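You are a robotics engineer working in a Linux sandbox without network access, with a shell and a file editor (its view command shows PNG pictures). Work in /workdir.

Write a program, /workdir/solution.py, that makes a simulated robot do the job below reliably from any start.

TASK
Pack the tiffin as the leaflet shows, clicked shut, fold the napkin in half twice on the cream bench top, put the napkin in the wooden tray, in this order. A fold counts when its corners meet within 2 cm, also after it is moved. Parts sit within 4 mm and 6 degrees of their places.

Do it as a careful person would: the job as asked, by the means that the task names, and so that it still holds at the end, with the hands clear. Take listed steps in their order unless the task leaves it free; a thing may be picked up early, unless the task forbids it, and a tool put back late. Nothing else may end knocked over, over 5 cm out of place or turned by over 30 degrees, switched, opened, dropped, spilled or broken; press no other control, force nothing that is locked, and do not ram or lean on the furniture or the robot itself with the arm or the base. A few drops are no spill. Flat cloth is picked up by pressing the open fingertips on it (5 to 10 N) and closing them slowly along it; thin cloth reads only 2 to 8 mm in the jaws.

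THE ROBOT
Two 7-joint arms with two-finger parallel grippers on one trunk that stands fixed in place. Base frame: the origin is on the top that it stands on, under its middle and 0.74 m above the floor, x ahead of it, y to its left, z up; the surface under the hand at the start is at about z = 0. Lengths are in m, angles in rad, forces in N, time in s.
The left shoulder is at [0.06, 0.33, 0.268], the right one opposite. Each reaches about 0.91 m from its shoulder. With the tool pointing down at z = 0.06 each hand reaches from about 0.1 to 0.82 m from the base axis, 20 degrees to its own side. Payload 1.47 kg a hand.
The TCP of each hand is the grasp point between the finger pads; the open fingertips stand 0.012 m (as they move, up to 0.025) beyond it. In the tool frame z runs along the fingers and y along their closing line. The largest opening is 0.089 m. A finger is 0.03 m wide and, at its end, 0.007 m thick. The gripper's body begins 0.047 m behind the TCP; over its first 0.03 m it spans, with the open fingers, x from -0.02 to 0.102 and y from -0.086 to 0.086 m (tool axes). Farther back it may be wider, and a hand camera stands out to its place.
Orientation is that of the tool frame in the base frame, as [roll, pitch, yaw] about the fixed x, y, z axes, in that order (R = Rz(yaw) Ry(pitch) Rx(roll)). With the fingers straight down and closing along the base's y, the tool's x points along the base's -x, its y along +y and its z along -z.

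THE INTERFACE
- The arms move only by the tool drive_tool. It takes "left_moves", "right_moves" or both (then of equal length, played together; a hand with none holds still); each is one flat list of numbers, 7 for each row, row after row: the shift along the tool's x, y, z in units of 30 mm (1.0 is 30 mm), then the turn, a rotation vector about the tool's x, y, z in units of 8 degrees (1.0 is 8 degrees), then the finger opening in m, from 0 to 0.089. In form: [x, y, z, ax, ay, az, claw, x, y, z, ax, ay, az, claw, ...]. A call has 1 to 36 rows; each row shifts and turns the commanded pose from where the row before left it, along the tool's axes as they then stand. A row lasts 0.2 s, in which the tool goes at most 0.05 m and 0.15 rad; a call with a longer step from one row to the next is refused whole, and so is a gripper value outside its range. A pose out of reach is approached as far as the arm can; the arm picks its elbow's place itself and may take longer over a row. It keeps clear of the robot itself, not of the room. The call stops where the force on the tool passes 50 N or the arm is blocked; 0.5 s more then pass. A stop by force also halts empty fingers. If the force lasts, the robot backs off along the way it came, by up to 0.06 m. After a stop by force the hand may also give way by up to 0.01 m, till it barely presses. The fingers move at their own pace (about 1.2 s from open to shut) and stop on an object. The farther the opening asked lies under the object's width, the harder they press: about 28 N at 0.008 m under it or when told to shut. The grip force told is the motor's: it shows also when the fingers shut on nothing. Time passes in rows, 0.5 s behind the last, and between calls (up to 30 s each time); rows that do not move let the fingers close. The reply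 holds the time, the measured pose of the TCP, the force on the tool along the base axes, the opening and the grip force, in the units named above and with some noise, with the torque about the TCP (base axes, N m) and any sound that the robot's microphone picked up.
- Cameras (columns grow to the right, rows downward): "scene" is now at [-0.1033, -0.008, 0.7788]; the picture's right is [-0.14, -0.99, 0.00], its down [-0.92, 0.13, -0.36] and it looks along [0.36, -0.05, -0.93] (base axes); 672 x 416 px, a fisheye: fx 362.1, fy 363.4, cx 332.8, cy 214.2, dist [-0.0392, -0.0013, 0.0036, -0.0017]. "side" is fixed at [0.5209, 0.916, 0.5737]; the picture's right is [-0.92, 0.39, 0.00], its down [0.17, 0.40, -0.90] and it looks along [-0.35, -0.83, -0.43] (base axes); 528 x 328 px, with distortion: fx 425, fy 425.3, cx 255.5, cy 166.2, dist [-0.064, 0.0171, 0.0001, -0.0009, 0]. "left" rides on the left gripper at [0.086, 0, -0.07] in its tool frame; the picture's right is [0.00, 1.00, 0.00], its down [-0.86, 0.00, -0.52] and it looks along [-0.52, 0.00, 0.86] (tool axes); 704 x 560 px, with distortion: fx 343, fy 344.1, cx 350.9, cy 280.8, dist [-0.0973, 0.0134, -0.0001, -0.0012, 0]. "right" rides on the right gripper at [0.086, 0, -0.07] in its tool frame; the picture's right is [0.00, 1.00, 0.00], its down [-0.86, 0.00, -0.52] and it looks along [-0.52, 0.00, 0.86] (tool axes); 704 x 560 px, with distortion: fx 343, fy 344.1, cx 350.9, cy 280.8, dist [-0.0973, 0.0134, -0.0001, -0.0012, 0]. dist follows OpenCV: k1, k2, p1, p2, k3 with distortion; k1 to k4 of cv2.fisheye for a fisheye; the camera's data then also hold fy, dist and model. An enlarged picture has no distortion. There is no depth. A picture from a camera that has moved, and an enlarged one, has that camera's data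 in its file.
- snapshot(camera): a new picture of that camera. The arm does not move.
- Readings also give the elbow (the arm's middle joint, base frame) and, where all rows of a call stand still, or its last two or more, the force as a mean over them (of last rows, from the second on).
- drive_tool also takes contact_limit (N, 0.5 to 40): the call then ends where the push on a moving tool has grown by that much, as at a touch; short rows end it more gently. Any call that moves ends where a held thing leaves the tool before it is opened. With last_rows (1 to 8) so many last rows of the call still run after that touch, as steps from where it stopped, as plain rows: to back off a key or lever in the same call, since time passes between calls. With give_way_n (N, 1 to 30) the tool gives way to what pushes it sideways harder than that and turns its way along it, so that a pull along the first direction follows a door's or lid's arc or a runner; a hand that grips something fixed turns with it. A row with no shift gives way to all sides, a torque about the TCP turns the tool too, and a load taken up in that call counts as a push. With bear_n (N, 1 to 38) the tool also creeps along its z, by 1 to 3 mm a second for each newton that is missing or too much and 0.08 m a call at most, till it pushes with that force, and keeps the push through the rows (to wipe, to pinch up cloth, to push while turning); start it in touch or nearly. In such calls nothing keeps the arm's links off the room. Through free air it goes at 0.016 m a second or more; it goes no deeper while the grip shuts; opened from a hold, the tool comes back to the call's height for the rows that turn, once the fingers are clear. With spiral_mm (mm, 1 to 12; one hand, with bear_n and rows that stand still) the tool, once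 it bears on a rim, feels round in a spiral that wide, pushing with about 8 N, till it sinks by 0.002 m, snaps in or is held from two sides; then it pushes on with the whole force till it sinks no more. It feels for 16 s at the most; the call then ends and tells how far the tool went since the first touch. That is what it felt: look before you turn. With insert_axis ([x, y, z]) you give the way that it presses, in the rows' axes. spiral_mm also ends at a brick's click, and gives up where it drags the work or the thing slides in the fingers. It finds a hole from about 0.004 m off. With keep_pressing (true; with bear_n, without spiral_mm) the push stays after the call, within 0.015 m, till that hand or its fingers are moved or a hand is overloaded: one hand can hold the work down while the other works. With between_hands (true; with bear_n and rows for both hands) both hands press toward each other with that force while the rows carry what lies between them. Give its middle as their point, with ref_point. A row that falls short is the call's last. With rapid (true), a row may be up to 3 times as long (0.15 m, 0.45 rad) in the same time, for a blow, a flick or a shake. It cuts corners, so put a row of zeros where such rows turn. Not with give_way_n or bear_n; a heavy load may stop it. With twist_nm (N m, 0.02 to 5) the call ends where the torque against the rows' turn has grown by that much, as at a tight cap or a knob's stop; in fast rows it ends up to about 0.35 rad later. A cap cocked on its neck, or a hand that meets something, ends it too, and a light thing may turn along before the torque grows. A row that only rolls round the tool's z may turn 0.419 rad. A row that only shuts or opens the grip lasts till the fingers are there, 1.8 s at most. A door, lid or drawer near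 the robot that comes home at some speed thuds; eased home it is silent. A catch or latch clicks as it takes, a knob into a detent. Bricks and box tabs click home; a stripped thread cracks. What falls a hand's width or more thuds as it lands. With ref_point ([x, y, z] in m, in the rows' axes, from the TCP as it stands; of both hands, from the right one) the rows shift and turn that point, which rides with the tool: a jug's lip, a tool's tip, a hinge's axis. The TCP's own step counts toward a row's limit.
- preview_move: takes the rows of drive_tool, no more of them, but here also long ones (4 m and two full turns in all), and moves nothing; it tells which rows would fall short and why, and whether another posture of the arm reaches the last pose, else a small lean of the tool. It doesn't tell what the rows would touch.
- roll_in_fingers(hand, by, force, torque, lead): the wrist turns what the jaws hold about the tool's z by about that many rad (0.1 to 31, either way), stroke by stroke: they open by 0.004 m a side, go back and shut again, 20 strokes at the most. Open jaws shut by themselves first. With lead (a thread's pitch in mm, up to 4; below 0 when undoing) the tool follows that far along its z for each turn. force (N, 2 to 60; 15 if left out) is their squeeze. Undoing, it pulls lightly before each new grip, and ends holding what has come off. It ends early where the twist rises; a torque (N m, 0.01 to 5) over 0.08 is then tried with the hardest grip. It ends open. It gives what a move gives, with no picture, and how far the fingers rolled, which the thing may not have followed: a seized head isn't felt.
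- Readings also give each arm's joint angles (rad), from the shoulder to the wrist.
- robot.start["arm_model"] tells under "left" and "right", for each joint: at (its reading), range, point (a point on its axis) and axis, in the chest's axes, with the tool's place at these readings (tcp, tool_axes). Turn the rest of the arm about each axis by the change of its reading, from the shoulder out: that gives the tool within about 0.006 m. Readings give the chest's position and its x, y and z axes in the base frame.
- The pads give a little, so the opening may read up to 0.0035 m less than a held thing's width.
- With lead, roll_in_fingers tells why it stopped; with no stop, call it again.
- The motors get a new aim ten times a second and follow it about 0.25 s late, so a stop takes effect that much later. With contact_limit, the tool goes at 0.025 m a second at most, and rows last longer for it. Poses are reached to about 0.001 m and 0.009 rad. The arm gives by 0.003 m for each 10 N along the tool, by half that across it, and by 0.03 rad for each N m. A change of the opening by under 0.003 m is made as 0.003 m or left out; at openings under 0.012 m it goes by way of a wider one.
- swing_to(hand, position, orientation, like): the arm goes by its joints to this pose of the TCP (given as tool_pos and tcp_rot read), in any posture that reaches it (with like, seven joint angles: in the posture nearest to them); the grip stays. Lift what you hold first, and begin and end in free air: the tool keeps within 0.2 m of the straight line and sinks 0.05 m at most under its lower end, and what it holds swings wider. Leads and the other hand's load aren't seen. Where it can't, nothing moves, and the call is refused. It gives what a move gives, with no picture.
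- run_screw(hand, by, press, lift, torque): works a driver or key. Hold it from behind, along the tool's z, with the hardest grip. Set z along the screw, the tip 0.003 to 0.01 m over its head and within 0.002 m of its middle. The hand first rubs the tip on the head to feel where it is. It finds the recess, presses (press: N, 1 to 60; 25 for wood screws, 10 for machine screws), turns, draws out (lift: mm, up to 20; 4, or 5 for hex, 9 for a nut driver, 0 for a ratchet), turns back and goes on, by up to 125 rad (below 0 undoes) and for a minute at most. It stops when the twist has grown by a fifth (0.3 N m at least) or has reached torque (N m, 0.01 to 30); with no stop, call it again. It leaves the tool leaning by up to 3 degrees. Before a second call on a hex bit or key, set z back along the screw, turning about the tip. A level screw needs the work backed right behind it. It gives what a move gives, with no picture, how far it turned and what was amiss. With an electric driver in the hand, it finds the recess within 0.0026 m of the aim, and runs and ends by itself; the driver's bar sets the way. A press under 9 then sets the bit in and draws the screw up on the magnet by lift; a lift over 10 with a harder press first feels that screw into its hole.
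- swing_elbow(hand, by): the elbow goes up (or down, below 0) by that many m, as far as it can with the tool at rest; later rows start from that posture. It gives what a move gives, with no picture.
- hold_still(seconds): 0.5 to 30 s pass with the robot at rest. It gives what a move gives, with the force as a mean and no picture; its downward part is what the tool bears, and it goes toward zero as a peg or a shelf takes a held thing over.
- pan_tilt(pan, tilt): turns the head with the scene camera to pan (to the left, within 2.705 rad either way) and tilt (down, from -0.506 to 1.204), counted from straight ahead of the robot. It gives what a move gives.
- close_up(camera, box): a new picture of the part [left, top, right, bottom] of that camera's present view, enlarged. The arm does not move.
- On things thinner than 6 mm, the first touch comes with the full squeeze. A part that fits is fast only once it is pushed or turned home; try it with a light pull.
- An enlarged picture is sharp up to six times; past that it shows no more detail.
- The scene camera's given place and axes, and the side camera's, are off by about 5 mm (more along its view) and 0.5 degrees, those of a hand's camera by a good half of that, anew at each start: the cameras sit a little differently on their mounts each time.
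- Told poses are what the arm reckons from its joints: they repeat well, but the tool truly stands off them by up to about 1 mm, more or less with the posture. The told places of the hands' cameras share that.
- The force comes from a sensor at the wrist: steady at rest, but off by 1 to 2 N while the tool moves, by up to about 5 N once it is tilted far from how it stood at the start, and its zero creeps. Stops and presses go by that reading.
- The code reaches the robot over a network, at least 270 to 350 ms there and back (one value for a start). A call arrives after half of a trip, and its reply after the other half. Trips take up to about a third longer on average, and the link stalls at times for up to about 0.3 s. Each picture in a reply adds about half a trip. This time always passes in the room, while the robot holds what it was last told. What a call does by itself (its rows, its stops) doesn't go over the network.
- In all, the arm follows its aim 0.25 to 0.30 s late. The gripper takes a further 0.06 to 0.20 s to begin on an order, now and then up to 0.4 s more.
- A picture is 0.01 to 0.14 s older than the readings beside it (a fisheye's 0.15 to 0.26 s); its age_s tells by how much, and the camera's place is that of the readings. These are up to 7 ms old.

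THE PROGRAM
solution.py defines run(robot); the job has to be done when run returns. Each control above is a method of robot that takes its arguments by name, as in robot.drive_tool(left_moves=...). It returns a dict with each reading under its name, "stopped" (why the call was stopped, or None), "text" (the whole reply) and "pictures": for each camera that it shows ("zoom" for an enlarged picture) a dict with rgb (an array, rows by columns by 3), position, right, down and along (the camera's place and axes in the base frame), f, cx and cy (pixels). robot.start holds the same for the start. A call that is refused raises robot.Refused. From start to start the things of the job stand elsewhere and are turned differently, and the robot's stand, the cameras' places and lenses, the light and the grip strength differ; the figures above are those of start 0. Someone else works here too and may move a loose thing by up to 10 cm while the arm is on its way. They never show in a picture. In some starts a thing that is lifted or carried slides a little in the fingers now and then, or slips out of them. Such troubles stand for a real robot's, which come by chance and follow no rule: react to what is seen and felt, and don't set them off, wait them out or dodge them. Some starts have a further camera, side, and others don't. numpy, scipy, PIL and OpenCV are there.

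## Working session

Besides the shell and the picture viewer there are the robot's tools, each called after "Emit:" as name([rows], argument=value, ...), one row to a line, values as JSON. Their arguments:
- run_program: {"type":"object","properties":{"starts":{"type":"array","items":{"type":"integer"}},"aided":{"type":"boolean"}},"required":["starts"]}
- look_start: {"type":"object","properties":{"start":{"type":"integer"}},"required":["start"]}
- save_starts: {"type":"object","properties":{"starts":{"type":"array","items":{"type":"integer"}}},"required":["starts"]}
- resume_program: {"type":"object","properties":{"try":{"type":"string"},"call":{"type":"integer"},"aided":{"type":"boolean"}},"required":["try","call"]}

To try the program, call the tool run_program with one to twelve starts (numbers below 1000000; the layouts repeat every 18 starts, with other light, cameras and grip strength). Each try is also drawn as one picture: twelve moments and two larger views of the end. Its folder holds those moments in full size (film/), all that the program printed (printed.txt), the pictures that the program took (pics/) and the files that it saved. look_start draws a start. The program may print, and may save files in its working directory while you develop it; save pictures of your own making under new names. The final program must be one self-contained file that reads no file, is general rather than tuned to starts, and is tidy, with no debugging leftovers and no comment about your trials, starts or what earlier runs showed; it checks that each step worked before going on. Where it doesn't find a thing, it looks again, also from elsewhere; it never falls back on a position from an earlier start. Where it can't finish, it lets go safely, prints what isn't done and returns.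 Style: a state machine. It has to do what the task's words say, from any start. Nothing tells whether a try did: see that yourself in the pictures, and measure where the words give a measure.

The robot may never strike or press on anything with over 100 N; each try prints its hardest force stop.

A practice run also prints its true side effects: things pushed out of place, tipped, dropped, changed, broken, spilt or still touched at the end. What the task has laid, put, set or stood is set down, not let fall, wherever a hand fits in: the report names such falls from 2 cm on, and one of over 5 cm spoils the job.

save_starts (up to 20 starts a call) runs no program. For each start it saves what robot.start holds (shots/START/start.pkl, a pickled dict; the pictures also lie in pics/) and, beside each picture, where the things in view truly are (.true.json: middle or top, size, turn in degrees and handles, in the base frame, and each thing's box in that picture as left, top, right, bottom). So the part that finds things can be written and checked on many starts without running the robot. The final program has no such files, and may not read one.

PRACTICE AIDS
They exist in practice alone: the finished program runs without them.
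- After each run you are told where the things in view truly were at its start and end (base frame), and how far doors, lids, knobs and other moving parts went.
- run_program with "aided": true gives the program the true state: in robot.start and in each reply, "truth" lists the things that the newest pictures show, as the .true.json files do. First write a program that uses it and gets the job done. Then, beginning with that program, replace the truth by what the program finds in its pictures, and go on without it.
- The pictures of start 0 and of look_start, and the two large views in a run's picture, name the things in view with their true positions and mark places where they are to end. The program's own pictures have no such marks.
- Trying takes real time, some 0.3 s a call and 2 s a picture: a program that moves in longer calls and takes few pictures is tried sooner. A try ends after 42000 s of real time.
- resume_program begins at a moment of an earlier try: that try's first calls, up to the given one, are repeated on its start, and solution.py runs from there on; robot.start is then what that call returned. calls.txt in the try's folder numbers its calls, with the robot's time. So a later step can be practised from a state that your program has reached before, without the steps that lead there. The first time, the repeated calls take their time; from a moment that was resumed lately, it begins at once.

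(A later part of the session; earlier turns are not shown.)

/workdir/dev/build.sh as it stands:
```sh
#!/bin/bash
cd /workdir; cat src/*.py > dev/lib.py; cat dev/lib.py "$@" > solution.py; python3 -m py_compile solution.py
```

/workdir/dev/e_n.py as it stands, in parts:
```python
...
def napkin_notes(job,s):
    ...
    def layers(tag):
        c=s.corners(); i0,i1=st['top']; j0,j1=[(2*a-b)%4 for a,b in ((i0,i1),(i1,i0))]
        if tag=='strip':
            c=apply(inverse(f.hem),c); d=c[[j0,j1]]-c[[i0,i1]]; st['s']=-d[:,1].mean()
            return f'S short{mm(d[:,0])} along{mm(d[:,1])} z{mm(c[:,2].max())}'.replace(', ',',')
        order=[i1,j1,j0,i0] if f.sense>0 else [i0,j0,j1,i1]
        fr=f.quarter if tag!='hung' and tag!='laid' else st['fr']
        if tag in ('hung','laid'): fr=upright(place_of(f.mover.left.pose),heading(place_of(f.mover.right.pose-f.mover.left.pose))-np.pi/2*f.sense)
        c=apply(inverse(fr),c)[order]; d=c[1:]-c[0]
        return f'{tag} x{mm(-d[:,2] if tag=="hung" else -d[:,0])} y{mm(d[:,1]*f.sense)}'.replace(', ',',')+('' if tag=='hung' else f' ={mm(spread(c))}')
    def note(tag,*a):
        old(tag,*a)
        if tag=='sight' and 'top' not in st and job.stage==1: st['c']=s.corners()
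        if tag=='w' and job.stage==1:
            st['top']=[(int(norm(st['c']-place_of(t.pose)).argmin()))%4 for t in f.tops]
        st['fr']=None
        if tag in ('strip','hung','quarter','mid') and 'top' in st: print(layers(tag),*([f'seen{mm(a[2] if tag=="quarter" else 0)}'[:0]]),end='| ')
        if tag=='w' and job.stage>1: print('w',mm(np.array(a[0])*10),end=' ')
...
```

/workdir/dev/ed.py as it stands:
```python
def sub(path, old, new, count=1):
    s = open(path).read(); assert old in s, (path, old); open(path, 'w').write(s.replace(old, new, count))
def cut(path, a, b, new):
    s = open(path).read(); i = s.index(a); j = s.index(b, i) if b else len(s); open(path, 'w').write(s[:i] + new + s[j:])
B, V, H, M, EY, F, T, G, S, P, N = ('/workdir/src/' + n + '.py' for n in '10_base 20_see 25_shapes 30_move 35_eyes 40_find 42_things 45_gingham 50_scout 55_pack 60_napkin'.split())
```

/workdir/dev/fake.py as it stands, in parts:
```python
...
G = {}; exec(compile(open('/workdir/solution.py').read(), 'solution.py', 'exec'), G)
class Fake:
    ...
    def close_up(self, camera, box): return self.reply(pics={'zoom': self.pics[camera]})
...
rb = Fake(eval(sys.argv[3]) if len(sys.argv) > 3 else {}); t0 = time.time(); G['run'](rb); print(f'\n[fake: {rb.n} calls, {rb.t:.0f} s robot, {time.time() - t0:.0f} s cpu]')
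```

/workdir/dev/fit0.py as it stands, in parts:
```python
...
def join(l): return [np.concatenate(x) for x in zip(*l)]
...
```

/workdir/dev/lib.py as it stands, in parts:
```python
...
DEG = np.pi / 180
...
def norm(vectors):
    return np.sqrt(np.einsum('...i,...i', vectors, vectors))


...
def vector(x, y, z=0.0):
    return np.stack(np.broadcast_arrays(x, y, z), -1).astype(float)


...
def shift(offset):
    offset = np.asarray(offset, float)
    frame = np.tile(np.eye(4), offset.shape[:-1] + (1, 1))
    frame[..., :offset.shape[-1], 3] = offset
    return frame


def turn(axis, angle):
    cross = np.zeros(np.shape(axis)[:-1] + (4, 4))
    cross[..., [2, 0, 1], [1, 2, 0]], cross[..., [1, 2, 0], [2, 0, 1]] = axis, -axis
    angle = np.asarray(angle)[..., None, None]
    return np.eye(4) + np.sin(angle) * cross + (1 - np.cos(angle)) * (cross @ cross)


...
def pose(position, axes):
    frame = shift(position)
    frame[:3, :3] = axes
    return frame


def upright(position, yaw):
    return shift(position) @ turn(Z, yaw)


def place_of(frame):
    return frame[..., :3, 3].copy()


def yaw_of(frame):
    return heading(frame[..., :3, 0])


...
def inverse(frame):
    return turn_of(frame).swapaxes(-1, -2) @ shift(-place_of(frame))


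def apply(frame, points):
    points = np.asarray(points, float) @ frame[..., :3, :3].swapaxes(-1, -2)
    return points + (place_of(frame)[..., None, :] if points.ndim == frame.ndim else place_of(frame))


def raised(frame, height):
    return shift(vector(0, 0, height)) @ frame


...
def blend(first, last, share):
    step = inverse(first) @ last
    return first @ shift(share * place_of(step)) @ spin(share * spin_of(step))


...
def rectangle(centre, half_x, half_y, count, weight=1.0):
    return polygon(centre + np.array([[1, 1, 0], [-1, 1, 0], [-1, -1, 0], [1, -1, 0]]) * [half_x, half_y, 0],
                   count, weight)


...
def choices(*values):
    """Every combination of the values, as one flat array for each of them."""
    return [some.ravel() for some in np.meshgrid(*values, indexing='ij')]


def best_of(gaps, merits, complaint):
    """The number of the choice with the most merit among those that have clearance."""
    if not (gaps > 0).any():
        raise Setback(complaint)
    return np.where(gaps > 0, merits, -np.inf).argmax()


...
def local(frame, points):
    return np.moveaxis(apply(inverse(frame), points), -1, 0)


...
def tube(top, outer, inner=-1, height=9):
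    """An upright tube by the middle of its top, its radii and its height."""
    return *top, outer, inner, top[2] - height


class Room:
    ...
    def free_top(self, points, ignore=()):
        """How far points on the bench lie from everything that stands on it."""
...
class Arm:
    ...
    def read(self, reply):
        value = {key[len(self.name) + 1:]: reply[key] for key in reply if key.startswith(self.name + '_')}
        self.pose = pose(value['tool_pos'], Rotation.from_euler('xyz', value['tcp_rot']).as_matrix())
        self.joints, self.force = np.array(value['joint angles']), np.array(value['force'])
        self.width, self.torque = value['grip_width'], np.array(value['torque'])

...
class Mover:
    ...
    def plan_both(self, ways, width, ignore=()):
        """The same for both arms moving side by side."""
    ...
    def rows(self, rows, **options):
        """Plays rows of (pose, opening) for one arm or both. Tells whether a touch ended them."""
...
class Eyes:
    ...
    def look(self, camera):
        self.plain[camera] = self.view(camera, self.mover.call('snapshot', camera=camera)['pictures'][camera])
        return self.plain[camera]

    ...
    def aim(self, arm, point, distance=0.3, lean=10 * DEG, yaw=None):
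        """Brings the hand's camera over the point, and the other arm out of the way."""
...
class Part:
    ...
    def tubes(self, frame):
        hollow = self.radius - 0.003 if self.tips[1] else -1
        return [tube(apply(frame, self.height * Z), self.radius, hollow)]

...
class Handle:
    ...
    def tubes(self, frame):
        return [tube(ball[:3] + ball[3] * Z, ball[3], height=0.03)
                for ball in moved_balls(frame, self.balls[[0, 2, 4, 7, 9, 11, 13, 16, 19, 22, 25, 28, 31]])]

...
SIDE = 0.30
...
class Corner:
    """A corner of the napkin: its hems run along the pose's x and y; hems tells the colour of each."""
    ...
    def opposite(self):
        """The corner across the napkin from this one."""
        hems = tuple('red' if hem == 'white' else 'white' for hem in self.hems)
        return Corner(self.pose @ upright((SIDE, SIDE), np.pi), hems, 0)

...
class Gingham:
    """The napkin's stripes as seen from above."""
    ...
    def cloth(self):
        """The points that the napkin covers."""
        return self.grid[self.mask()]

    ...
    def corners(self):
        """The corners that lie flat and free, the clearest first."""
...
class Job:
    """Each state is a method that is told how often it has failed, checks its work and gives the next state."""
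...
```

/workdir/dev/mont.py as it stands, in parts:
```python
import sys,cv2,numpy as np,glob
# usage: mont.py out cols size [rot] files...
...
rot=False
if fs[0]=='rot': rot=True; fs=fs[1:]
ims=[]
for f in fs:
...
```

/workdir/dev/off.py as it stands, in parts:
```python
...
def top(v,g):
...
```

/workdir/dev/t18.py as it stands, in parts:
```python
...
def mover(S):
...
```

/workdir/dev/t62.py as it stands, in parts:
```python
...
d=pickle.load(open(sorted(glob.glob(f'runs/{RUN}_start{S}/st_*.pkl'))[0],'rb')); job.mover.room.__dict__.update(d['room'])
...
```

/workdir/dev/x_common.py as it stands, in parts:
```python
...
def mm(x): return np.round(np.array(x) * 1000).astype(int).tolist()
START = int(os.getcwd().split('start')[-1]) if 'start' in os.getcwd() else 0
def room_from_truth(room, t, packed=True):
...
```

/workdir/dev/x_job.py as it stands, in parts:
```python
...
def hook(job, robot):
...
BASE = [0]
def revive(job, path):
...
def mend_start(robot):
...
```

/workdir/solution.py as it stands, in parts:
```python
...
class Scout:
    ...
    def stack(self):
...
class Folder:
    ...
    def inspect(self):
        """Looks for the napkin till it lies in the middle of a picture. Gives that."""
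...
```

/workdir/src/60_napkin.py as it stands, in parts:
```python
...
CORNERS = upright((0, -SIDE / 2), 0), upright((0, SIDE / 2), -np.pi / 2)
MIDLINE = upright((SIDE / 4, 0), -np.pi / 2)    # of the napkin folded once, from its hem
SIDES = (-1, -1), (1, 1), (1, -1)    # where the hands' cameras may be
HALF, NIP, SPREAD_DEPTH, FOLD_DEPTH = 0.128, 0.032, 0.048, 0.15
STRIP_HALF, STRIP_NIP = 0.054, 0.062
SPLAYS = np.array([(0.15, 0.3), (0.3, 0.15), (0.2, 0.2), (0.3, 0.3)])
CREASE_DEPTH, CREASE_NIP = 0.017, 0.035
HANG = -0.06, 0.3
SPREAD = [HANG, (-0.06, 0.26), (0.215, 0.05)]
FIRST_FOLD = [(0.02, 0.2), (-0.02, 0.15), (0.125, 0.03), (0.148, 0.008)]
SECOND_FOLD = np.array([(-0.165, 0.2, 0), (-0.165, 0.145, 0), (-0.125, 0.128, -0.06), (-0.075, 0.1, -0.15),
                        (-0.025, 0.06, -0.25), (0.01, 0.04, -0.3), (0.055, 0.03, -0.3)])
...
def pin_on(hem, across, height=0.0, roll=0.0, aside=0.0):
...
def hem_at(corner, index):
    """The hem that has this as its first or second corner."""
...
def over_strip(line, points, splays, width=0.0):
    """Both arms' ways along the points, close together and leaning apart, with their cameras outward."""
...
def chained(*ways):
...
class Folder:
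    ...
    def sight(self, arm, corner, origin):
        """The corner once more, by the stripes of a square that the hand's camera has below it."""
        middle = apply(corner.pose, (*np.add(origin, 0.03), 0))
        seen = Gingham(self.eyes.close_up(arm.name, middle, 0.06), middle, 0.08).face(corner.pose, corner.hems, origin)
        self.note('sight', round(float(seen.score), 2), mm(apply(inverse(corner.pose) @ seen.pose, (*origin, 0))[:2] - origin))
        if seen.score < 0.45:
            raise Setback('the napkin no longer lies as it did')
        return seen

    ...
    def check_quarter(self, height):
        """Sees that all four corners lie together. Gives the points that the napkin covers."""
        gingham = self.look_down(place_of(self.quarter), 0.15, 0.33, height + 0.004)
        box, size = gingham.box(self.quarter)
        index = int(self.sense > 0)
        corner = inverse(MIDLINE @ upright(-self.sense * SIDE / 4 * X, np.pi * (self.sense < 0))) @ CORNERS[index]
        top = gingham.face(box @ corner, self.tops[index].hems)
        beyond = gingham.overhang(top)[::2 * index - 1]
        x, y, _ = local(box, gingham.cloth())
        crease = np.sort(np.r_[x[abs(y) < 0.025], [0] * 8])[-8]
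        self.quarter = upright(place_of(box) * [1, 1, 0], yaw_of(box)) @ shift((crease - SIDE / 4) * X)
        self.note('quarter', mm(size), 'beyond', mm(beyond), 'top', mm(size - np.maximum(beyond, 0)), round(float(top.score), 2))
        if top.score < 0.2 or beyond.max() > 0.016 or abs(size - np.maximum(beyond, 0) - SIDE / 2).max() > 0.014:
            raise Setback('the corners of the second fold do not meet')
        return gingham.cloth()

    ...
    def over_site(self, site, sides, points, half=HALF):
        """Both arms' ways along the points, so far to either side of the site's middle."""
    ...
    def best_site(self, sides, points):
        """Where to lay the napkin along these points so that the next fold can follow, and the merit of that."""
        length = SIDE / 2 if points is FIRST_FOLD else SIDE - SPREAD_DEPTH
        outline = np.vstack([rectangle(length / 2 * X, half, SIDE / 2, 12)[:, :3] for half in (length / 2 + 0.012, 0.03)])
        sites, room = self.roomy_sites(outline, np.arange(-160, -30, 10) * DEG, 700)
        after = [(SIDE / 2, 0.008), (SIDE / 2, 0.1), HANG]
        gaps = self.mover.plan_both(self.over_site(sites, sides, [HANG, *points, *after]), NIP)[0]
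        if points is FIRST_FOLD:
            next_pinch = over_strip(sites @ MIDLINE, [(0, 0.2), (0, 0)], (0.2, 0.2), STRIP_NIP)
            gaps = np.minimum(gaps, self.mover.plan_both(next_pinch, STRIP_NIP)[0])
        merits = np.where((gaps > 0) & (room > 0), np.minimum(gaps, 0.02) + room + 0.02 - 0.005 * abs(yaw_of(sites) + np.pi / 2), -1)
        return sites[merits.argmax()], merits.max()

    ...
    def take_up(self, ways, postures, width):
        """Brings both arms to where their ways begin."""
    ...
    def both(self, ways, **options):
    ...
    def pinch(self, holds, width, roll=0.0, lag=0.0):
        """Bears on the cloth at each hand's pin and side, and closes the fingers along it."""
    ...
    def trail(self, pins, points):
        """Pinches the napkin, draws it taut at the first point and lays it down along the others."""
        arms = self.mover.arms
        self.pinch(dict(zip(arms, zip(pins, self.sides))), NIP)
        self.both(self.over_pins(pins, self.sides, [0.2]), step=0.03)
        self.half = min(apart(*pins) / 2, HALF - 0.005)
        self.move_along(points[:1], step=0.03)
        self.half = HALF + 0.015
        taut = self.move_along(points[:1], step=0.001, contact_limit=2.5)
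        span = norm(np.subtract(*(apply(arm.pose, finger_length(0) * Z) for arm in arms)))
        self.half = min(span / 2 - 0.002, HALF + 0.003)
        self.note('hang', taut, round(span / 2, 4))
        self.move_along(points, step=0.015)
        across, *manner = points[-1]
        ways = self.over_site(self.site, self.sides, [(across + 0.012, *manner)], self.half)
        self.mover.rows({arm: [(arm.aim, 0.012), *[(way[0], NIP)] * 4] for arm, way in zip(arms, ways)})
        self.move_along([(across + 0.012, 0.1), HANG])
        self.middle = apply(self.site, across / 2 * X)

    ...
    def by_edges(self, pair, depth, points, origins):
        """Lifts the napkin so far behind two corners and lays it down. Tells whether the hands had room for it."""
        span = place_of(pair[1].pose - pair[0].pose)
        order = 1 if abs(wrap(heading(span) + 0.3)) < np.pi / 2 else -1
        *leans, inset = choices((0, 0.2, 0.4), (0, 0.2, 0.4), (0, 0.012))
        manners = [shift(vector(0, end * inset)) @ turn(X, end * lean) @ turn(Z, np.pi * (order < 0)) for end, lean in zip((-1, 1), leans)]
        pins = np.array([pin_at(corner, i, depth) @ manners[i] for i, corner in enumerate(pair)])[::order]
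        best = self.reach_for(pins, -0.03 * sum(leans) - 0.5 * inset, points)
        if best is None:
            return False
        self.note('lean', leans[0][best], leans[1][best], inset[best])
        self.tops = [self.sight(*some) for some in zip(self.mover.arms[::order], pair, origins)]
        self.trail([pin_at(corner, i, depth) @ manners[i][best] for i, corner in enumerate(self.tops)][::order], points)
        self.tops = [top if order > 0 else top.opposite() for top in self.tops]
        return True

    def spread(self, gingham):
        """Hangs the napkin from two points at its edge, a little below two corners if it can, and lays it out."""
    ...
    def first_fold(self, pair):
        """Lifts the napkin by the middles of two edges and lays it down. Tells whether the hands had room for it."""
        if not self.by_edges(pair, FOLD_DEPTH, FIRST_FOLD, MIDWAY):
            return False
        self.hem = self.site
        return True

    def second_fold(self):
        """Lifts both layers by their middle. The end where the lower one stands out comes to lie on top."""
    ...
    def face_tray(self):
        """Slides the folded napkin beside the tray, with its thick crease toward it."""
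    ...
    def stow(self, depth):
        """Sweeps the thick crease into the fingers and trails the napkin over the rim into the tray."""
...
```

```bash
cd /workdir && cat > dev/e_o.py <<'EOF'
# fold-over experiment; V[START] = (run, call, globals)
LIP, END_NIP, TILT, LAG, LEAN, PEAK, LAND, WIPE, FORCE = 0.027, 0.042, 3 * DEG, 1, 0.6, 0.17, 0.014, 0.008, 8
def arc(lean): return np.array([(0, .115, 0), (.045, .10, -.4 * lean), (.08, .072, -.8 * lean), (.107, .04, -lean), (SIDE / 2 - LIP, LAND, -lean)])
def wipe(lean): return np.array([(SIDE / 2 - LIP + 0.004, LAND + 0.002, -lean), (SIDE / 2 + 0.012, LAND + 0.002, -lean), (SIDE / 2 + 0.012, 0.1, -lean)])
def dragged(peak):
    """How far the near end comes to lie from the hands when they are so high."""
    free = SIDE - LIP; pull = 0.33 * (free - peak) * 0.8
    return free - np.sqrt(peak ** 2 + 2 * peak * pull) + pull * np.arccosh(1 + peak / pull)
def fold_over(f, tell):
    m, arms, line = f.mover, f.mover.arms, f.hem @ MIDLINE
    start = LIP - SIDE / 2
    manner, peaks = choices(range(len(SPLAYS)), (0.1, 0.12, 0.14, 0.16, 0.18)); splays = SPLAYS[manner].T
    creases = line @ shift(vector(start - 0.01 + dragged(peaks) - SIDE / 2, 0 * peaks))
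    tops = raised(line, peaks)
    ways = chained(over_strip(line, [(start - END_NIP / 2, h) for h in (0.2, 0)], splays, END_NIP), over_strip(tops, [(start - 0.01, 0)], splays), over_strip(creases, [*arc(LEAN), *wipe(LEAN)], splays))
    gaps, postures = m.plan_both(ways, 0.016); first = m.plan_both([w[:2] for w in ways], END_NIP)[0]; gaps = np.minimum(gaps, first)
    room = m.room.free_top(apply(creases, [(0, -0.075, 0), (0, 0.075, 0)])).min(1)
    print('gaps', mm(np.maximum(gaps, -.009).reshape(4, 5).max(0)), 'first', mm(first.max()), 'room', mm(room[:5]))
    best = best_of(np.minimum(gaps, room - 0.01), np.minimum(gaps, 0.015) - 0.01 * sum(splays) - 0.02 * peaks, 'no room'); splays, peak = splays[:, best], peaks[best]
    print('splay', splays, 'peak', peak)
    f.take_up(over_strip(line, [(start - END_NIP / 2, 0.2)], splays, END_NIP), postures[best], END_NIP)
    f.both(over_strip(line, [(start - END_NIP / 2, 0.1)], splays, END_NIP))
    far, near = Corner(f.hem @ CORNERS[1], f.tops[1].hems, 1), Corner(f.hem @ CORNERS[0], f.tops[0].hems, 1); holds = {}
    for arm, end, splay, across in zip(arms, (-1, 1), splays, (0.003, 0.088)):
        seen = hem_at(f.sight(arm, far, (0.001, across)), 1) @ MIDLINE
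        holds[arm] = pin_on(seen, start, aside=end * STRIP_HALF) @ turn(X, end * splay), -end
    tell('flat', line)
    if LAG < 0: holds = {arm: (pin @ shift(END_NIP * X), side) for arm, (pin, side) in holds.items()}
    f.pinch(holds, END_NIP, TILT, LAG); print('w', [a.width for a in arms], end=' '); tell('pinched', line)
    for a in arms: f.eyes.close_up(a.name, apply(a.pose, 0.01 * Z), 0.05)
    f.both(over_strip(line, [(start, 0.05), (start - 0.01, peak)], splays), step=0.012); tell('peak', line)
    crease = creases[best]; middle = apply(crease, 0.12 * X)
    g = Gingham(f.eyes.close_up('left', middle, 0.11), middle, 0.13); x, y, _ = local(crease, g.cloth())
    crease = crease @ shift((np.quantile(x[abs(y) < 0.06], 0.99) - SIDE / 2) * X); near.pose = crease @ inverse(MIDLINE) @ CORNERS[0]
    seen = [hem_at(f.sight(arm, near, (across, 0.001)), 0) @ MIDLINE for arm, across in zip(arms, (0.003, 0.088))]
    print('guess', mm(local(line, place_of(creases[best]))[0]), mm(local(line, place_of(crease))[0]), [mm(local(line, place_of(q))[:2]) for q in seen])
    crease = blend(*seen, 0.5)
    f.both(over_strip(crease, arc(LEAN)[:3], splays), step=0.012); tell('over', crease)
    f.both(over_strip(crease, arc(LEAN)[3:], splays), step=0.008); tell('down', crease)
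    f.eyes.close_up('left', apply(m.left.pose, 0.01 * Z), 0.07)
    ways = over_strip(crease, wipe(LEAN), splays, 0.016)
    m.rows({arm: [(arm.aim, 0.012), *[(way[0], 0.016)] * 3] for arm, way in zip(arms, ways)}); tell('open', crease)
    f.both([w[1:2] for w in ways], step=0.005); tell('wiped', crease)
    f.both([w[2:] for w in ways]); f.eyes.close_up('left', apply(crease, 0.075 * X), 0.12); tell('done', crease)
    f.quarter = crease @ shift(SIDE / 4 * X) @ turn(Z, np.pi)
def teller(f, s):
    c = apply(inverse(f.hem @ MIDLINE), s.corners()); top = norm(s.corners()[:, None] - [place_of(t.pose) for t in f.tops]).argmin(0)
    i0, i1 = ((0, 1) if c[0, 0] > c[1, 0] else (1, 0)); j0, j1 = [(2 * a - b) % 4 for a, b in ((i0, i1), (i1, i0))]
    def tell(tag, frame):
        c = apply(inverse(frame), s.corners())[[j1, i1, i0, j0]]
        print(tag, str(mm(c)).replace(' ', ''), *([f'={mm(spread(c))}'] if spread(c) < 0.1 else []), end='; ')
    return tell
def run(robot):
    try:
        r, call, values = V[START]; globals().update(values); mend_start(robot); job = Job(robot); BASE[0] = call; s = hook(job, robot)
        revive(job, f'/workdir/runs/{r:03d}_start{START}/st_{call}.pkl'); job.eyes.look('left'); job.eyes.look('right')
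        fold_over(job.folder, teller(job.folder, s))
    except Exception: print(traceback.format_exc()[-400:].replace('^', '').replace('~', ''))
EOF
cat > dev/v3.py <<'EOF'
V={2:(105,120,{}),1:(104,94,{}),8:(104,99,{}),6:(104,128,{}),11:(104,109,{}),5:(104,107,{})}
EOF
cat dev/fake.py | head -50; tail -30 runs/105_start2/calls.txt | head -12 | cut -c1-100; sed -n 118,123p runs/105_start2/calls.txt | cut -c1-100; ls runs/105_start2/*.pkl
```

```text
# kinematic stand-in for the robot: python3 fake.py START [RUN] runs ../solution.py's run() without physics
import sys, pickle, glob, json, os, time, numpy as np
from scipy.spatial.transform import Rotation
S = int(sys.argv[1]); os.makedirs(f'/tmp/fk/{int(sys.argv[2]) if len(sys.argv) > 2 else 0:03d}_start{S}', exist_ok=True)
os.chdir(f'/tmp/fk/{int(sys.argv[2]) if len(sys.argv) > 2 else 0:03d}_start{S}')
G = {}; exec(compile(open('/workdir/solution.py').read(), 'solution.py', 'exec'), G)
class Fake:
    class Refused(Exception): pass
    def __init__(self, edits={}):
        self.start = pickle.load(open(f'/workdir/shots/{S % 18}/start.pkl', 'rb')); self.pics = self.start['pictures']; t = {}
        for f in glob.glob(f'/workdir/shots/{S % 18}/pics/*.true.json'):
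            for k in json.load(open(f))['things']: t[k['name']] = k
        for n, d in edits.items(): t[n].update(d)
        self.start['truth'] = self.truth = list(t.values()); self.arms = {n: G['Arm'](n, self.start) for n in ('left', 'right')}; self.t = 0; self.n = 0
    def reply(self, stopped=None, pics={}):
        r = dict(stopped=stopped, text='', pictures=pics, time_s=self.t, truth=self.truth); self.n += 1
        for n, a in self.arms.items():
            r.update({n + '_tool_pos': a.aim[:3, 3].tolist(), n + '_tcp_rot': Rotation.from_matrix(a.aim[:3, :3]).as_euler('xyz').tolist(), n + '_joint angles': a.joints.tolist(), n + '_force': [0, 0, 0], n + '_torque': [0, 0, 0], n + '_grip_width': max(a.opening, 0.002)})
        return r
    def drive_tool(self, **k):
        for n, a in self.arms.items():
            for row in np.reshape(k.get(n + '_moves', []), (-1, 7)):
                if np.linalg.norm(row[:3]) * 0.03 > 0.05 or np.linalg.norm(row[3:6]) * 8 * np.pi / 180 > 0.15 or not 0 <= row[6] <= 0.089: raise self.Refused(f'row {row}')
                a.aim = a.aim @ G['shift'](row[:3] * 0.03) @ G['spin'](row[3:6] * 8 * np.pi / 180); a.opening = row[6]
                j, ok = a.solve(a.aim[None], a.joints[None]); a.joints = j[0]; self.t += 0.2
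                if not ok[0]: print('[fake: IK miss]', n, end=' ')
        return self.reply('force on the tool changed' if 'contact_limit' in k else None)
    def swing_to(self, hand, position, orientation, like):
        a = self.arms[hand]; a.aim = G['pose'](position, Rotation.from_euler('xyz', orientation).as_matrix()); a.joints = np.array(like); self.t += 3
        return self.reply()
    def snapshot(self, camera): return self.reply(pics={camera: self.pics[camera]})
    def close_up(self, camera, box): return self.reply(pics={'zoom': self.pics[camera]})
    def __getattr__(self, name): return lambda **k: self.reply()
rb = Fake(eval(sys.argv[3]) if len(sys.argv) > 3 else {}); t0 = time.time(); G['run'](rb); print(f'\n[fake: {rb.n} calls, {rb.t:.0f} s robot, {time.time() - t0:.0f} s cpu]')
115 322.0 s drive_tool
116 326.0 s drive_tool
117 328.7 s swing_to
118 330.3 s swing_to
119 330.6 s close_up
120 331.3 s snapshot
121 354.0 s drive_tool
122 356.9 s swing_to
123 360.5 s swing_to
124 361.9 s drive_tool
125 362.2 s close_up
126 362.7 s close_up
118 330.3 s swing_to
119 330.6 s close_up
120 331.3 s snapshot
121 354.0 s drive_tool
122 356.9 s swing_to
123 360.5 s swing_to
runs/105_start2/st_120.pkl
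runs/105_start2/st_144.pkl
runs/105_start2/st_95.pkl
```

```bash
cd /workdir && dev/build.sh dev/x_common.py dev/x_job.py dev/e_o.py dev/v3.py && for s in 2 1 8 6 11 5; do python3 dev/fake.py $s 2>&1 | head -2 | cut -c1-200; done
```

```text
gaps [-9, -9, 10, 10, 7] first 12 room [36, 35, 34, 33, 35]
splay [0.3 0.3] peak 0.14
gaps [-9, -9, -9, -9, -9] first 31 room [151, 136, 119, 102, 82]
    fold_over(job.folder, teller(job.folder, s))
gaps [-9, -9, -9, -9, -9] first 15 room [82, 82, 76, 58, 38]
    fold_over(job.folder, teller(job.folder, s))
gaps [-9, -9, -9, -9, -9] first 17 room [109, 96, 79, 61, 42]
    fold_over(job.folder, teller(job.folder, s))
gaps [-9, -9, -9, -9, -9] first 31 room [152, 138, 121, 103, 84]
    fold_over(job.folder, teller(job.folder, s))
gaps [6, 18, 15, 3, 19] first 19 room [38, 38, 37, 39, 44]
splay [0.3 0.3] peak 0.12
```

```bash
cd /workdir && python3 - <<'EOF'
p='dev/e_o.py'; s=open(p).read()
s=s.replace("manner, peaks = choices(range(len(SPLAYS)), (0.1, 0.12, 0.14, 0.16, 0.18))","manner, peaks, aways = choices(range(len(SPLAYS)), (0.1, 0.12, 0.14, 0.16, 0.18), (0.01, 0.035, 0.06, 0.09, 0.12))")
s=s.replace("start - 0.01 + dragged","start - aways + dragged").replace("tops = raised(line, peaks)","tops = line @ shift(vector(-aways, 0 * aways, peaks))").replace("over_strip(tops, [(start - 0.01, 0)]","over_strip(tops, [(start, 0)]")
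s=s.replace("""    print('gaps', mm(np.maximum(gaps, -.009).reshape(4, 5).max(0)), 'first', mm(first.max()), 'room', mm(room[:5]))\n""","")
s=s.replace("- 0.02 * peaks, 'no room'); splays, peak = splays[:, best], peaks[best]","- 0.06 * peaks + np.minimum(room, 0.025), 'no room'); splays, peak, away = splays[:, best], peaks[best], aways[best]")
s=s.replace("print('splay', splays, 'peak', peak)","print('splay', splays, 'peak', peak, away, 'gap', mm(gaps[best]), mm(room[best]))").replace("(start - 0.01, peak)]","(start - away, peak)]")
open(p,'w').write(s)
EOF
dev/build.sh dev/x_common.py dev/x_job.py dev/e_o.py dev/v3.py && for s in 2 1 8 6 11 5; do python3 dev/fake.py $s 2>&1 | head -1 | cut -c1-200; done
```

```text
splay [0.3 0.3] peak 0.1 0.06 gap 10 33
s))
splay [0.3  0.15] peak 0.12 0.09 gap 8 23
s))
s))
splay [0.3  0.15] peak 0.12 0.09 gap 16 28
```

Emit:
resume_program(try="105_start2", call=120, aided=true)

```text
start 2: the program ran to its end; ended at 363 s after 23 calls; force stops 0; side effects: napkin is still touched; picture: runs/106_start2/film.png
truly, at the start (base frame, m): tiffin carrier middle [0.328, 0.181, 0.077], turned -31.0 degrees; yellow tin middle [0.467, 0.535, 0.029], turned -90.0 degrees; green tin middle [0.467, 0.415, 0.029], turned -90.0 degrees; red tin middle [0.35, 0.535, 0.029], turned -90.0 degrees; pickle pot middle [0.26, 0.572, 0.022], turned -90.0 degrees; steel cover middle [0.35, 0.415, 0.022], turned -90.0 degrees; tiffin spoon middle [0.209, 0.57, 0.066], turned -90.0 degrees; salt pot middle [0.26, 0.508, 0.027], turned -90.0 degrees; pickle lid middle [0.26, 0.445, 0.016], turned 90.0 degrees; carrying handle middle [0.17, 0.498, 0.015], turned 160.0 degrees; salt lid middle [0.26, 0.377, 0.016], turned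 90.0 degrees; napkin middle [0.355, 0.018, 0.015], its own corners [[0.338, -0.031, 0.001], [0.257, 0.022, 0.03], [0.317, 0.166, 0.009], [0.483, -0.006, 0.001]], 41% lying open; cream bench top top [0.332, 0.125, 0.0], turned 90.0 degrees; napkin tray top [0.319, -0.227, 0.005], turned -88.0 degrees; leaflet middle [0.598, 0.008, 0.133], turned -87.0 degrees; red tape gun middle [0.241, 0.939, 0.029], turned 10.0 degrees
truly, at the end (base frame, m): tiffin carrier middle [0.4, 0.712, 0.077], turned -29.0 degrees; yellow tin middle [0.467, 0.535, 0.029], turned -90.0 degrees; green tin middle [0.467, 0.415, 0.029], turned -90.0 degrees; red tin middle [0.35, 0.535, 0.029], turned -90.0 degrees; pickle pot middle [0.26, 0.572, 0.022], turned -90.0 degrees; steel cover middle [0.35, 0.415, 0.022], turned -90.0 degrees; tiffin spoon middle [0.209, 0.57, 0.066], turned -90.0 degrees; salt pot middle [0.26, 0.508, 0.027], turned -90.0 degrees; pickle lid middle [0.26, 0.445, 0.016], turned 90.0 degrees; carrying handle middle [0.17, 0.498, 0.015], turned 160.0 degrees; salt lid middle [0.26, 0.377, 0.016], turned 90.0 degrees; napkin middle [0.388, -0.011, 0.024], its own corners [[0.491, 0.068, 0.093], [0.255, 0.072, 0.001], [0.246, 0.066, 0.001], [0.501, -0.022, 0.006]], 41% lying open; cream bench top top [0.332, 0.125, 0.0], turned 90.0 degrees; napkin tray top [0.318, -0.23, 0.005], turned -88.0 degrees; leaflet middle [0.598, 0.008, 0.133], turned -87.0 degrees; wooden tray middle [0.318, -0.23, 0.011], turned -88.0 degrees
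splay [0.3 0.3] peak 0.1 0.06 gap 10 33
flat [[-146,-73,1],[-151,-74,3],[152,-73,1],[160,-66,1]]; w [0.0023, 0.004] pinched [[-135,-68,1],[-121,-76,3],[149,-75,1],[157,-69,1]]; peak [[-194,12,5],[-182,-77,93],[54,-75,1],[63,-68,1]]; 
  File "solution.py", line 2756, in fold_over
    seen = [hem_at(f.sight(arm, near, (across, 0.001)), 0) @ MIDLINE for arm, across in zip(arms, (0.003, 0.088))]
                   
  File "solution.py", line 2133, in sight
    raise Setback('the napkin no longer lies as it did')
<run_path>.Setback: the napkin no longer lies as it did
```

```bash
cd /workdir; ls runs/106_start2/pics | grep zoom.png | tr '\n' ' '; python3 dev/mont.py v/a.png 3 420 $(ls runs/106_start2/pics/*zoom.png | tail -4 | head -3)
```

```text
162_zoom.png 163_zoom.png 170_zoom.png 171_zoom.png 174_zoom.png 175_zoom.png 176_zoom.png 
```

View /workdir/v/a.png

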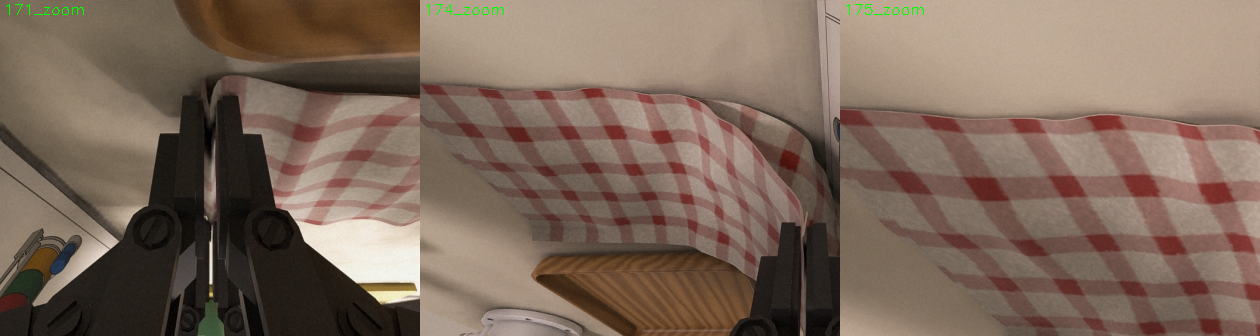

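```bash
cd /workdir
cp src/60_napkin.py dev/60_napkin_v106.py; cat dev/t62.py
cat > /tmp/p1.py <<'EOF'
from ed import *
sub(N, "MIDLINE = upright((SIDE / 4, 0), -np.pi / 2) ", "MIDLINE = upright((SIDE / 4, 0), np.pi / 2) ")
sub(N, "FIRST_FOLD = [(0.02, 0.2), (-0.02, 0.15), (0.125, 0.03), (0.148, 0.008)]", "FIRST_FOLD = [(-0.02, 0.2), (0.02, 0.15), (-0.125, 0.03), (-0.148, 0.008)]")
sub(N, "index = int(self.sense > 0)", "index = int(self.sense < 0)")
sub(N, "        length = SIDE / 2 if points is FIRST_FOLD else SIDE - SPREAD_DEPTH\n        outline = np.vstack([rectangle(length / 2 * X, half, SIDE / 2, 12)[:, :3] for half in (length / 2 + 0.012, 0.03)])",
       "        length = -SIDE / 2 if points is FIRST_FOLD else SIDE - SPREAD_DEPTH\n        outline = np.vstack([rectangle(length / 2 * X, half, SIDE / 2, 12)[:, :3] for half in (abs(length) / 2 + 0.012, 0.03)])")
sub(N, """        after = [(SIDE / 2, 0.008), (SIDE / 2, 0.1), HANG]
""", """        after = [(-SIDE / 2, 0.1)] if points is FIRST_FOLD else [(SIDE / 2, 0.008), (SIDE / 2, 0.1)]
""")
sub(N, "[HANG, *points, *after]", "[HANG, *points, *after, HANG]")
sub(N, "over_strip(sites @ MIDLINE,", "over_strip(sites @ turn(Z, np.pi) @ MIDLINE,")
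sub(N, """        ways = self.over_site(self.site, self.sides, [(across + 0.012, *manner)], self.half)
""", """        across += 0.012 * np.sign(across)
        ways = self.over_site(self.site, self.sides, [(across, *manner)], self.half)
""")
sub(N, "[(across + 0.012, 0.1), HANG]", "[(across, 0.1, *manner[1:]), HANG]")
sub(N, "[top if order > 0 else top.opposite() for top in self.tops]", "[top.opposite() if order > 0 else top for top in self.tops]")
sub(N, "        self.hem = self.site\n", "        self.hem = self.site @ turn(Z, np.pi)\n")
sub(N, "splays, (0.003, 0.088))", "splays, (0.088, 0.003))")
sub(N, "if seen.score < 0.45:", "if seen.score < 0.25:")
p='/workdir/dev/e_n.py'
sub(p, "order=[i1,j1,j0,i0] if f.sense>0 else", "order=[i1,j1,j0,i0] if f.sense<0 else")
sub(p, "y{mm(d[:,1]*f.sense)}", "y{mm(-d[:,1]*f.sense)}")
sub(p, "st['top']=[(int(norm(st['c']-place_of(t.pose)).argmin()))%4 for t in f.tops]", "st['top']=[(int(norm(st['c']-place_of(t.pose)).argmin())+2*int(f.tops[0].pose[1,3]+f.tops[1].pose[1,3]>2*f.middle[1]))%4 for t in f.tops]")
EOF
PYTHONPATH=dev python3 /tmp/p1.py
```

```text
# offline: plan clear + spread on saved heap pictures with the kinematic stand-in
import sys,os,pickle; S,RUN=int(sys.argv[1]),sys.argv[2]; sys.argv=[sys.argv[0],str(S)]
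src=open('/workdir/dev/fake.py').read(); exec(src[:src.index('rb = Fake')]); os.chdir('/workdir')
import off, time
globals().update(G); rb=Fake(); job=Job(rb); f=job.folder; name,values=VARIANTS[S]; G.update(values)
d=pickle.load(open(sorted(glob.glob(f'runs/{RUN}_start{S}/st_*.pkl'))[0],'rb')); job.mover.room.__dict__.update(d['room'])
f.note=job.mover.note=print; f.sight=lambda arm,c,o:c
v=off.view(off.heap(f'{RUN}_start{S}')); g=G['Gingham'](v,off.aim_point(v),0.27); print(name); t=time.time()
if not f.draw_clear(g):
    f.spread(g); print('spread done')
    hem=f.site; pair=[G['Corner'](hem@c,('red','red'),1) for c in G['CORNERS']]; print(f.first_fold(pair)); f.sense=-1; f.second_fold()
print(time.time()-t)
```

```bash
cd /workdir && cat > dev/t64.py <<'EOF'
# offline: kinematic check of folds and stow in a layout, room from the truth with a parked tiffin
import sys,os,pickle; S=int(sys.argv[1]); EXTRA=sys.argv[2:]; sys.argv=[sys.argv[0],str(S)]
src=open('/workdir/dev/fake.py').read(); exec(src[:src.index('rb = Fake')]); os.chdir('/workdir')
for e in EXTRA: exec(e,G)
globals().update(G); rb=Fake(); job=Job(rb); f=job.folder; m=job.mover; t={k['name']:k for k in rb.truth}
room_from_truth(m.room,t); b=m.room.board; del m.room.tubes['carrier']; m.room.tubes['tiffin']=[tube(apply(b,(0.04,0.04,0.195)),0.075)]
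out=[]; f.note=m.note=lambda tag,*a: out.append(str(a).replace(' ','').replace('array','').replace('np.int64','')) if tag=='site' else None; f.sight=lambda arm,c,o:c
try:
    site,merit=max((f.best_site(s,G['SPREAD']) for s in SIDES),key=lambda r:r[1]); out.append(f'spread{mm(site[:2,3])}{round(yaw_of(site)/DEG)}'); f.middle=apply(site,0.12*X)
    pair=[Corner(site@c,('red','red'),1) for c in CORNERS]; assert f.first_fold(pair),'no room for fold 1'
    job.eyes.aim(m.left if apply(f.hem,SIDE/4*X)[1]>0.08 else m.right,apply(f.hem,SIDE/4*X),0.41)
    f.sense=-1; f.second_fold(); job.eyes.aim(m.left if f.quarter[1,3]>0.08 else m.right,place_of(f.quarter),0.33); f.face_tray(); f.stow(CREASE_DEPTH)
except (Setback,AssertionError) as e: out.append('FAIL '+str(e))
print(S,*out)
EOF
cat > dev/v1.py <<'EOF'
PROBE,WANT,TRAY=False,1,True
def ramp(l): return SECOND_FOLD*[1,1,l/0.3]
def const(l): return np.c_[SECOND_FOLD[:,:2],[0,-l,-l,-l,-l,-l,-l]]
def rolled(l): return [(-0.02,0.2,0),(0.02,0.15,l),(-0.125,0.03,l),(-0.148,0.016,l)]
SV=dict(U={},R4=dict(FIRST_FOLD=rolled(.4)),L6=dict(SECOND_FOLD=ramp(.6)),C6=dict(SECOND_FOLD=const(.6)),C9=dict(SECOND_FOLD=const(.9)),L9=dict(SECOND_FOLD=ramp(.9)))
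def V(*names): return ' '.join(names), {k:v for n in names for k,v in SV[n].items()}
VARIANTS={2:V('U','L6'),6:V('U','C6'),5:V('U','L9'),3:V('R4','C6'),7:V('R4','L6'),1:V('U','C9'),
          4:V('R4','L9'),8:V('U','L6'),17:V('U','C6'),15:V('R4','C9'),0:V('R4','L6'),11:V('U','L9')}
EOF
dev/build.sh dev/x_common.py dev/x_job.py dev/e_n.py dev/v1.py; time (for s in 0 1 2 3 4 5 6 7 8 11 15 17; do echo $s; done | xargs -P2 -I{} python3 dev/t64.py {} "globals().update(VARIANTS[{}][1])" 2>&1 | cut -c1-220)
```

```text
1 spread[275, 51]-90 ([290,-264],-90,(-1,-1)) (-1,[275,21],180,([0.2,0.2]),9,20)
[fake: IK miss] right [fake: IK miss] right [fake: IK miss] right [fake: IK miss] right [fake: IK miss] right [fake: IK miss] right [fake: IK miss] right [fake: IK miss] left 0 spread[275, -20]-90 ([290,-275],-90,(-1,-1)
[fake: IK miss] left [fake: IK miss] left [fake: IK miss] left [fake: IK miss] left [fake: IK miss] left [fake: IK miss] right [fake: IK miss] right [fake: IK miss] right [fake: IK miss] right [fake: IK miss] right [fake
[fake: IK miss] left [fake: IK miss] left [fake: IK miss] left [fake: IK miss] left [fake: IK miss] left [fake: IK miss] left [fake: IK miss] left 3 spread[290, 205]-90 ([305,-80],-90,(-1,-1)) (-1,[335,55],172,([0.3,0.15
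[fake: IK miss] left [fake: IK miss] left [fake: IK miss] left [fake: IK miss] left [fake: IK miss] left [fake: IK miss] left [fake: IK miss] left [fake: IK miss] left 5 spread[290, 206]-90 ([290,-34],-90,(-1,-1)) FAIL t
[fake: IK miss] left [fake: IK miss] right [fake: IK miss] right 4 spread[275, 51]-90 ([290,-264],-90,(-1,-1)) (-1,[275,21],180,([0.2,0.2]),9,20)
6 spread[275, -1]-90 ([260,-211],-90,(-1,-1)) (-1,[320,-76],180,([0.3,0.15]),14,20)
[fake: IK miss] left [fake: IK miss] left [fake: IK miss] left [fake: IK miss] left [fake: IK miss] left [fake: IK miss] left [fake: IK miss] left [fake: IK miss] right 7 spread[290, 170]-90 ([305,-70],-90,(-1,-1)) (-1,[
[fake: IK miss] left 8 spread[275, 191]-90 ([290,-79],-90,(-1,-1)) (-1,[320,131],-165,([0.3,0.15]),7,20)
[fake: IK miss] right [fake: IK miss] right [fake: IK miss] right [fake: IK miss] right [fake: IK miss] right [fake: IK miss] right [fake: IK miss] right [fake: IK miss] right 11 spread[275, 49]-90 ([290,-266],-90,(-1,-1
15 spread[305, 231]-100 ([215,66],-150,(-1,-1)) FAIL there is no room for the second fold
[fake: IK miss] left [fake: IK miss] left [fake: IK miss] left [fake: IK miss] left [fake: IK miss] left [fake: IK miss] left [fake: IK miss] left [fake: IK miss] left [fake: IK miss] left [fake: IK miss] right [fake: IK
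real	2m54.981s
user	5m20.825s
sys	0m15.720s
```

```bash
cd /workdir && python3 - <<'EOF'
p='dev/fake.py'; s=open(p).read()
s=s.replace("if not ok[0]: print('[fake: IK miss]', n, end=' ')","""if not ok[0]:
                    import inspect; who = [f'{q.function}:{q.lineno}' for q in inspect.stack() if q.function in ('trail', 'second_fold', 'release', 'pinch', 'slide', 'stow', 'travel', 'reach_for', 'pack')][0]
                    if who not in self.__dict__.setdefault('told', []): self.told.append(who); print(f'[miss {n} {who} {np.round(a.aim[:3, 3], 2)} {np.round(a.joints, 1)}]', end=' ')""")
open(p,'w').write(s)
EOF
for s in 0 2 3 5 7 11 17; do echo $s; done | xargs -P2 -I{} python3 dev/t64.py {} "globals().update(VARIANTS[{}][1])" 2>&1 | sed 's/  */ /g' | cut -c1-520; sed -n '/    def read/,/def balls/p' src/30_move.py; grep -n "self.both(over_to\|self.move_along\|self.both(over_strip" solution.py
```

```text
[miss left trail:2320 [0.16 0.12 0.03] [ 1.2 -0.4 -0.1 3.1 -0.1 0.4 1.2]] [miss left trail:2321 [0.16 0.12 0.06] [ 1.2 -0.5 -0.1 3.1 -0.1 0.6 1.2]] [miss right release:2297 [0.44 0.12 0.07] [ 0.7 1.3 0.3 0.5 -0. 2. 1.8]] [miss right release:2299 [0.44 0.12 0.11] [ 0.7 1.2 0.3 0.5 -0. 2. 1.8]] 2 spread[290, 203]-90 ([290,-37],-90,(-1,-1)) (-1,[335,113],-142,([0.3,0.15]),13,20)
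[miss right pinch:2281 [ 0.29 -0.26 0.07] [ 0.2 -0.5 -0.1 3.1 0.4 0.6 1.3]] [miss right pinch:2289 [ 0.29 -0.26 0.03] [ 0.4 -0.3 -0.2 3.1 0.6 0.4 1.2]] [miss right second_fold:2413 [ 0.29 -0.26 0.05] [ 0.3 -0.4 -0.2 3.1 0.5 0.5 1.3]] [miss left slide:2441 [ 0.36 -0.32 0.13] [ 1.1 1.2 0.2 0.4 -0.2 1.5 1. ]] 0 spread[275, -20]-90 ([290,-275],-90,(-1,-1)) (-1,[350,-80],180,([0.15,0.3]),15,20)
[miss left trail:2316 [0.16 0.11 0.03] [ 1.2 -0.3 -0.1 3.1 -0. 0.4 1.2]] [miss left trail:2320 [0.16 0.11 0.03] [ 1.2 -0.3 -0.1 3.1 -0. 0.4 1.2]] [miss left trail:2321 [0.16 0.13 0.06] [ 1.2 -0.5 -0.1 3.1 -0.1 0.6 1.2]] 5 spread[290, 206]-90 ([290,-34],-90,(-1,-1)) FAIL there is no room for the second fold
[miss left trail:2321 [0.17 0.09 0.07] [ 0.9 -0.6 0.4 3.1 1.2 0.3 0.2]] [miss left second_fold:2415 [0.19 0.14 0.18] [ 0.8 -0.7 -0.3 2.8 0.3 1.2 2. ]] [miss left release:2299 [ 0.33 -0.3 0.12] [ 1.2 1.2 0. 0.4 -0.1 1.6 -2. ]] 3 spread[290, 205]-90 ([305,-80],-90,(-1,-1)) (-1,[335,55],172,([0.3,0.15]),16,20)
[miss right pinch:2281 [ 0.29 -0.25 0.07] [ 0.3 -0.5 -0.1 3.1 0.4 0.6 1.4]] [miss right pinch:2289 [ 0.29 -0.25 0.03] [ 0.4 -0.3 -0.2 3.1 0.6 0.4 1.2]] [miss right second_fold:2413 [ 0.29 -0.25 0.05] [ 0.3 -0.4 -0.2 3.1 0.5 0.5 1.3]] 11 spread[275, 49]-90 ([290,-266],-90,(-1,-1)) (-1,[275,-26],180,([0.15,0.3]),8,20)
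[miss left trail:2320 [0.17 0.1 0.04] [ 1. -0.3 0.3 3.1 1.6 0.2 -0.3]] [miss left trail:2321 [0.17 0.1 0.07] [ 0.8 -0.7 0.5 3.1 1.2 0.4 0.2]] [miss right release:2299 [0.44 0.1 0.16] [ 0.6 1.1 0.3 0.5 -0. 2.1 1.8]] 7 spread[290, 170]-90 ([305,-70],-90,(-1,-1)) (-1,[335,95],-142,([0.3,0.15]),18,20)
[miss left trail:2316 [0.16 0.13 0.03] [ 1.7 -0.5 -0.8 3.1 -0.7 0.5 -1.6]] [miss left trail:2320 [0.16 0.13 0.03] [ 1.7 -0.5 -0.8 3.1 -0.7 0.5 -1.6]] [miss left trail:2321 [0.16 0.14 0.06] [ 1.7 -0.7 -0.8 3.1 -0.8 0.8 -1.5]] [miss right second_fold:2413 [ 0.29 -0.01 0.05] [0.2 0.1 0.7 2.6 0.1 0.4 2.4]] [miss left second_fold:2415 [0.16 0.18 0.18] [ 0.7 -0.9 -0.2 2.9 0.3 1.4 2. ]] 17 spread[290, 232]-100 ([290,-23],-90,(1,1)) (-1,[305,97],172,([0.3,0.15]),8,20)
    def read(self, reply):
        value = {key[len(self.name) + 1:]: reply[key] for key in reply if key.startswith(self.name + '_')}
        self.pose = pose(value['tool_pos'], Rotation.from_euler('xyz', value['tcp_rot']).as_matrix())
        self.joints, self.force = np.array(value['joint angles']), np.array(value['force'])
        self.width, self.torque = value['grip_width'], np.array(value['torque'])

    def chain(self, joints):
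        """The tool pose, and a point and the direction of each joint's axis."""
        turns = turn(self.axes, joints - self.at)
        turns[..., :3, 3] = self.pivots - np.einsum('...ij,...j', turns[..., :3, :3], self.pivots)
        for i in range(1, 7):
            turns[..., i, :, :] = turns[..., i - 1, :, :] @ turns[..., i, :, :]
        pivots, axes = (np.einsum('...ij,...j', turns[..., :3, :3], some) for some in (self.pivots, self.axes))
        return turns[..., 6, :, :] @ self.tool, pivots + place_of(turns), axes

    def solve(self, goals, seeds):
        """Joint angles near the seeds for a row of goals, and which of them reach their goal."""
        joints, missed, busy = seeds.copy(), np.ones(len(seeds)), np.arange(len(seeds))
        for _ in range(30):
            tool, pivots, axes = self.chain(joints[busy])
            error = np.c_[place_of(goals[busy]) - place_of(tool), 0.3 * spin_of(goals[busy] @ inverse(tool))]
            effects = np.concatenate([np.cross(axes, place_of(tool)[:, None] - pivots), 0.3 * axes], -1)
            weights = np.linalg.solve(effects.swapaxes(1, 2) @ effects + 1e-4 * np.eye(6), error[..., None])
            step = (effects @ weights)[..., 0]
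            size, missed[busy] = abs(step).max(1), norm(error)
            joints[busy] = np.clip(joints[busy] + step / np.maximum(1, 2 * size[:, None]), *self.limits.T)
            busy = busy[size > 0.004]
            if not len(busy):
                break
        return joints, missed < 0.002

    def seeds(self, goals, swing=0, twist=0):
        """Rough joint angles for a row of goals, with the elbow swung aside or the wrist twisted over."""
        wrists = apply(goals, -0.2 * Z) - self.shoulder
        near = (norm(wrists[:, :2]) < 0.27)[:, None]
        if twist:
            seeds = np.where(near, [0, 0, 0, 2.6, 2.6 * twist, -0.5, 0], [0, 0.3, 0, 2.0, 2.8 * twist, -1.1, 0])
        else:
            seeds = np.where(near, [0, -0.5, 0.9 * swing, 2.6, 0, 1.1, 0], [0, 0, 0.6 * swing, 2.0, 0, 1.1, 0])
        seeds[:, 0] = self.sense * heading(wrists) - seeds[:, 2]
        seeds[:, 6] = np.clip(self.sense * yaw_of(inverse(self.chain(seeds)[0]) @ goals), -2.8, 2.8)
        return seeds

    def balls(self, joints, width):
2310:        self.move_along(points[:1], step=0.03)
2312:        taut = self.move_along(points[:1], step=0.001, contact_limit=2.5)
2316:        self.move_along(points, step=0.015)
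2321:        self.move_along([(across, 0.1, *manner[1:]), HANG])
2406:        self.both(over_strip(line, [(0, 0.1)], splays, STRIP_NIP))
2413:        self.both(over_strip(line, [(0, 0.2)], splays), step=0.02)
2415:        self.both(over_to(line, site, points, splays), step=0.015)
```

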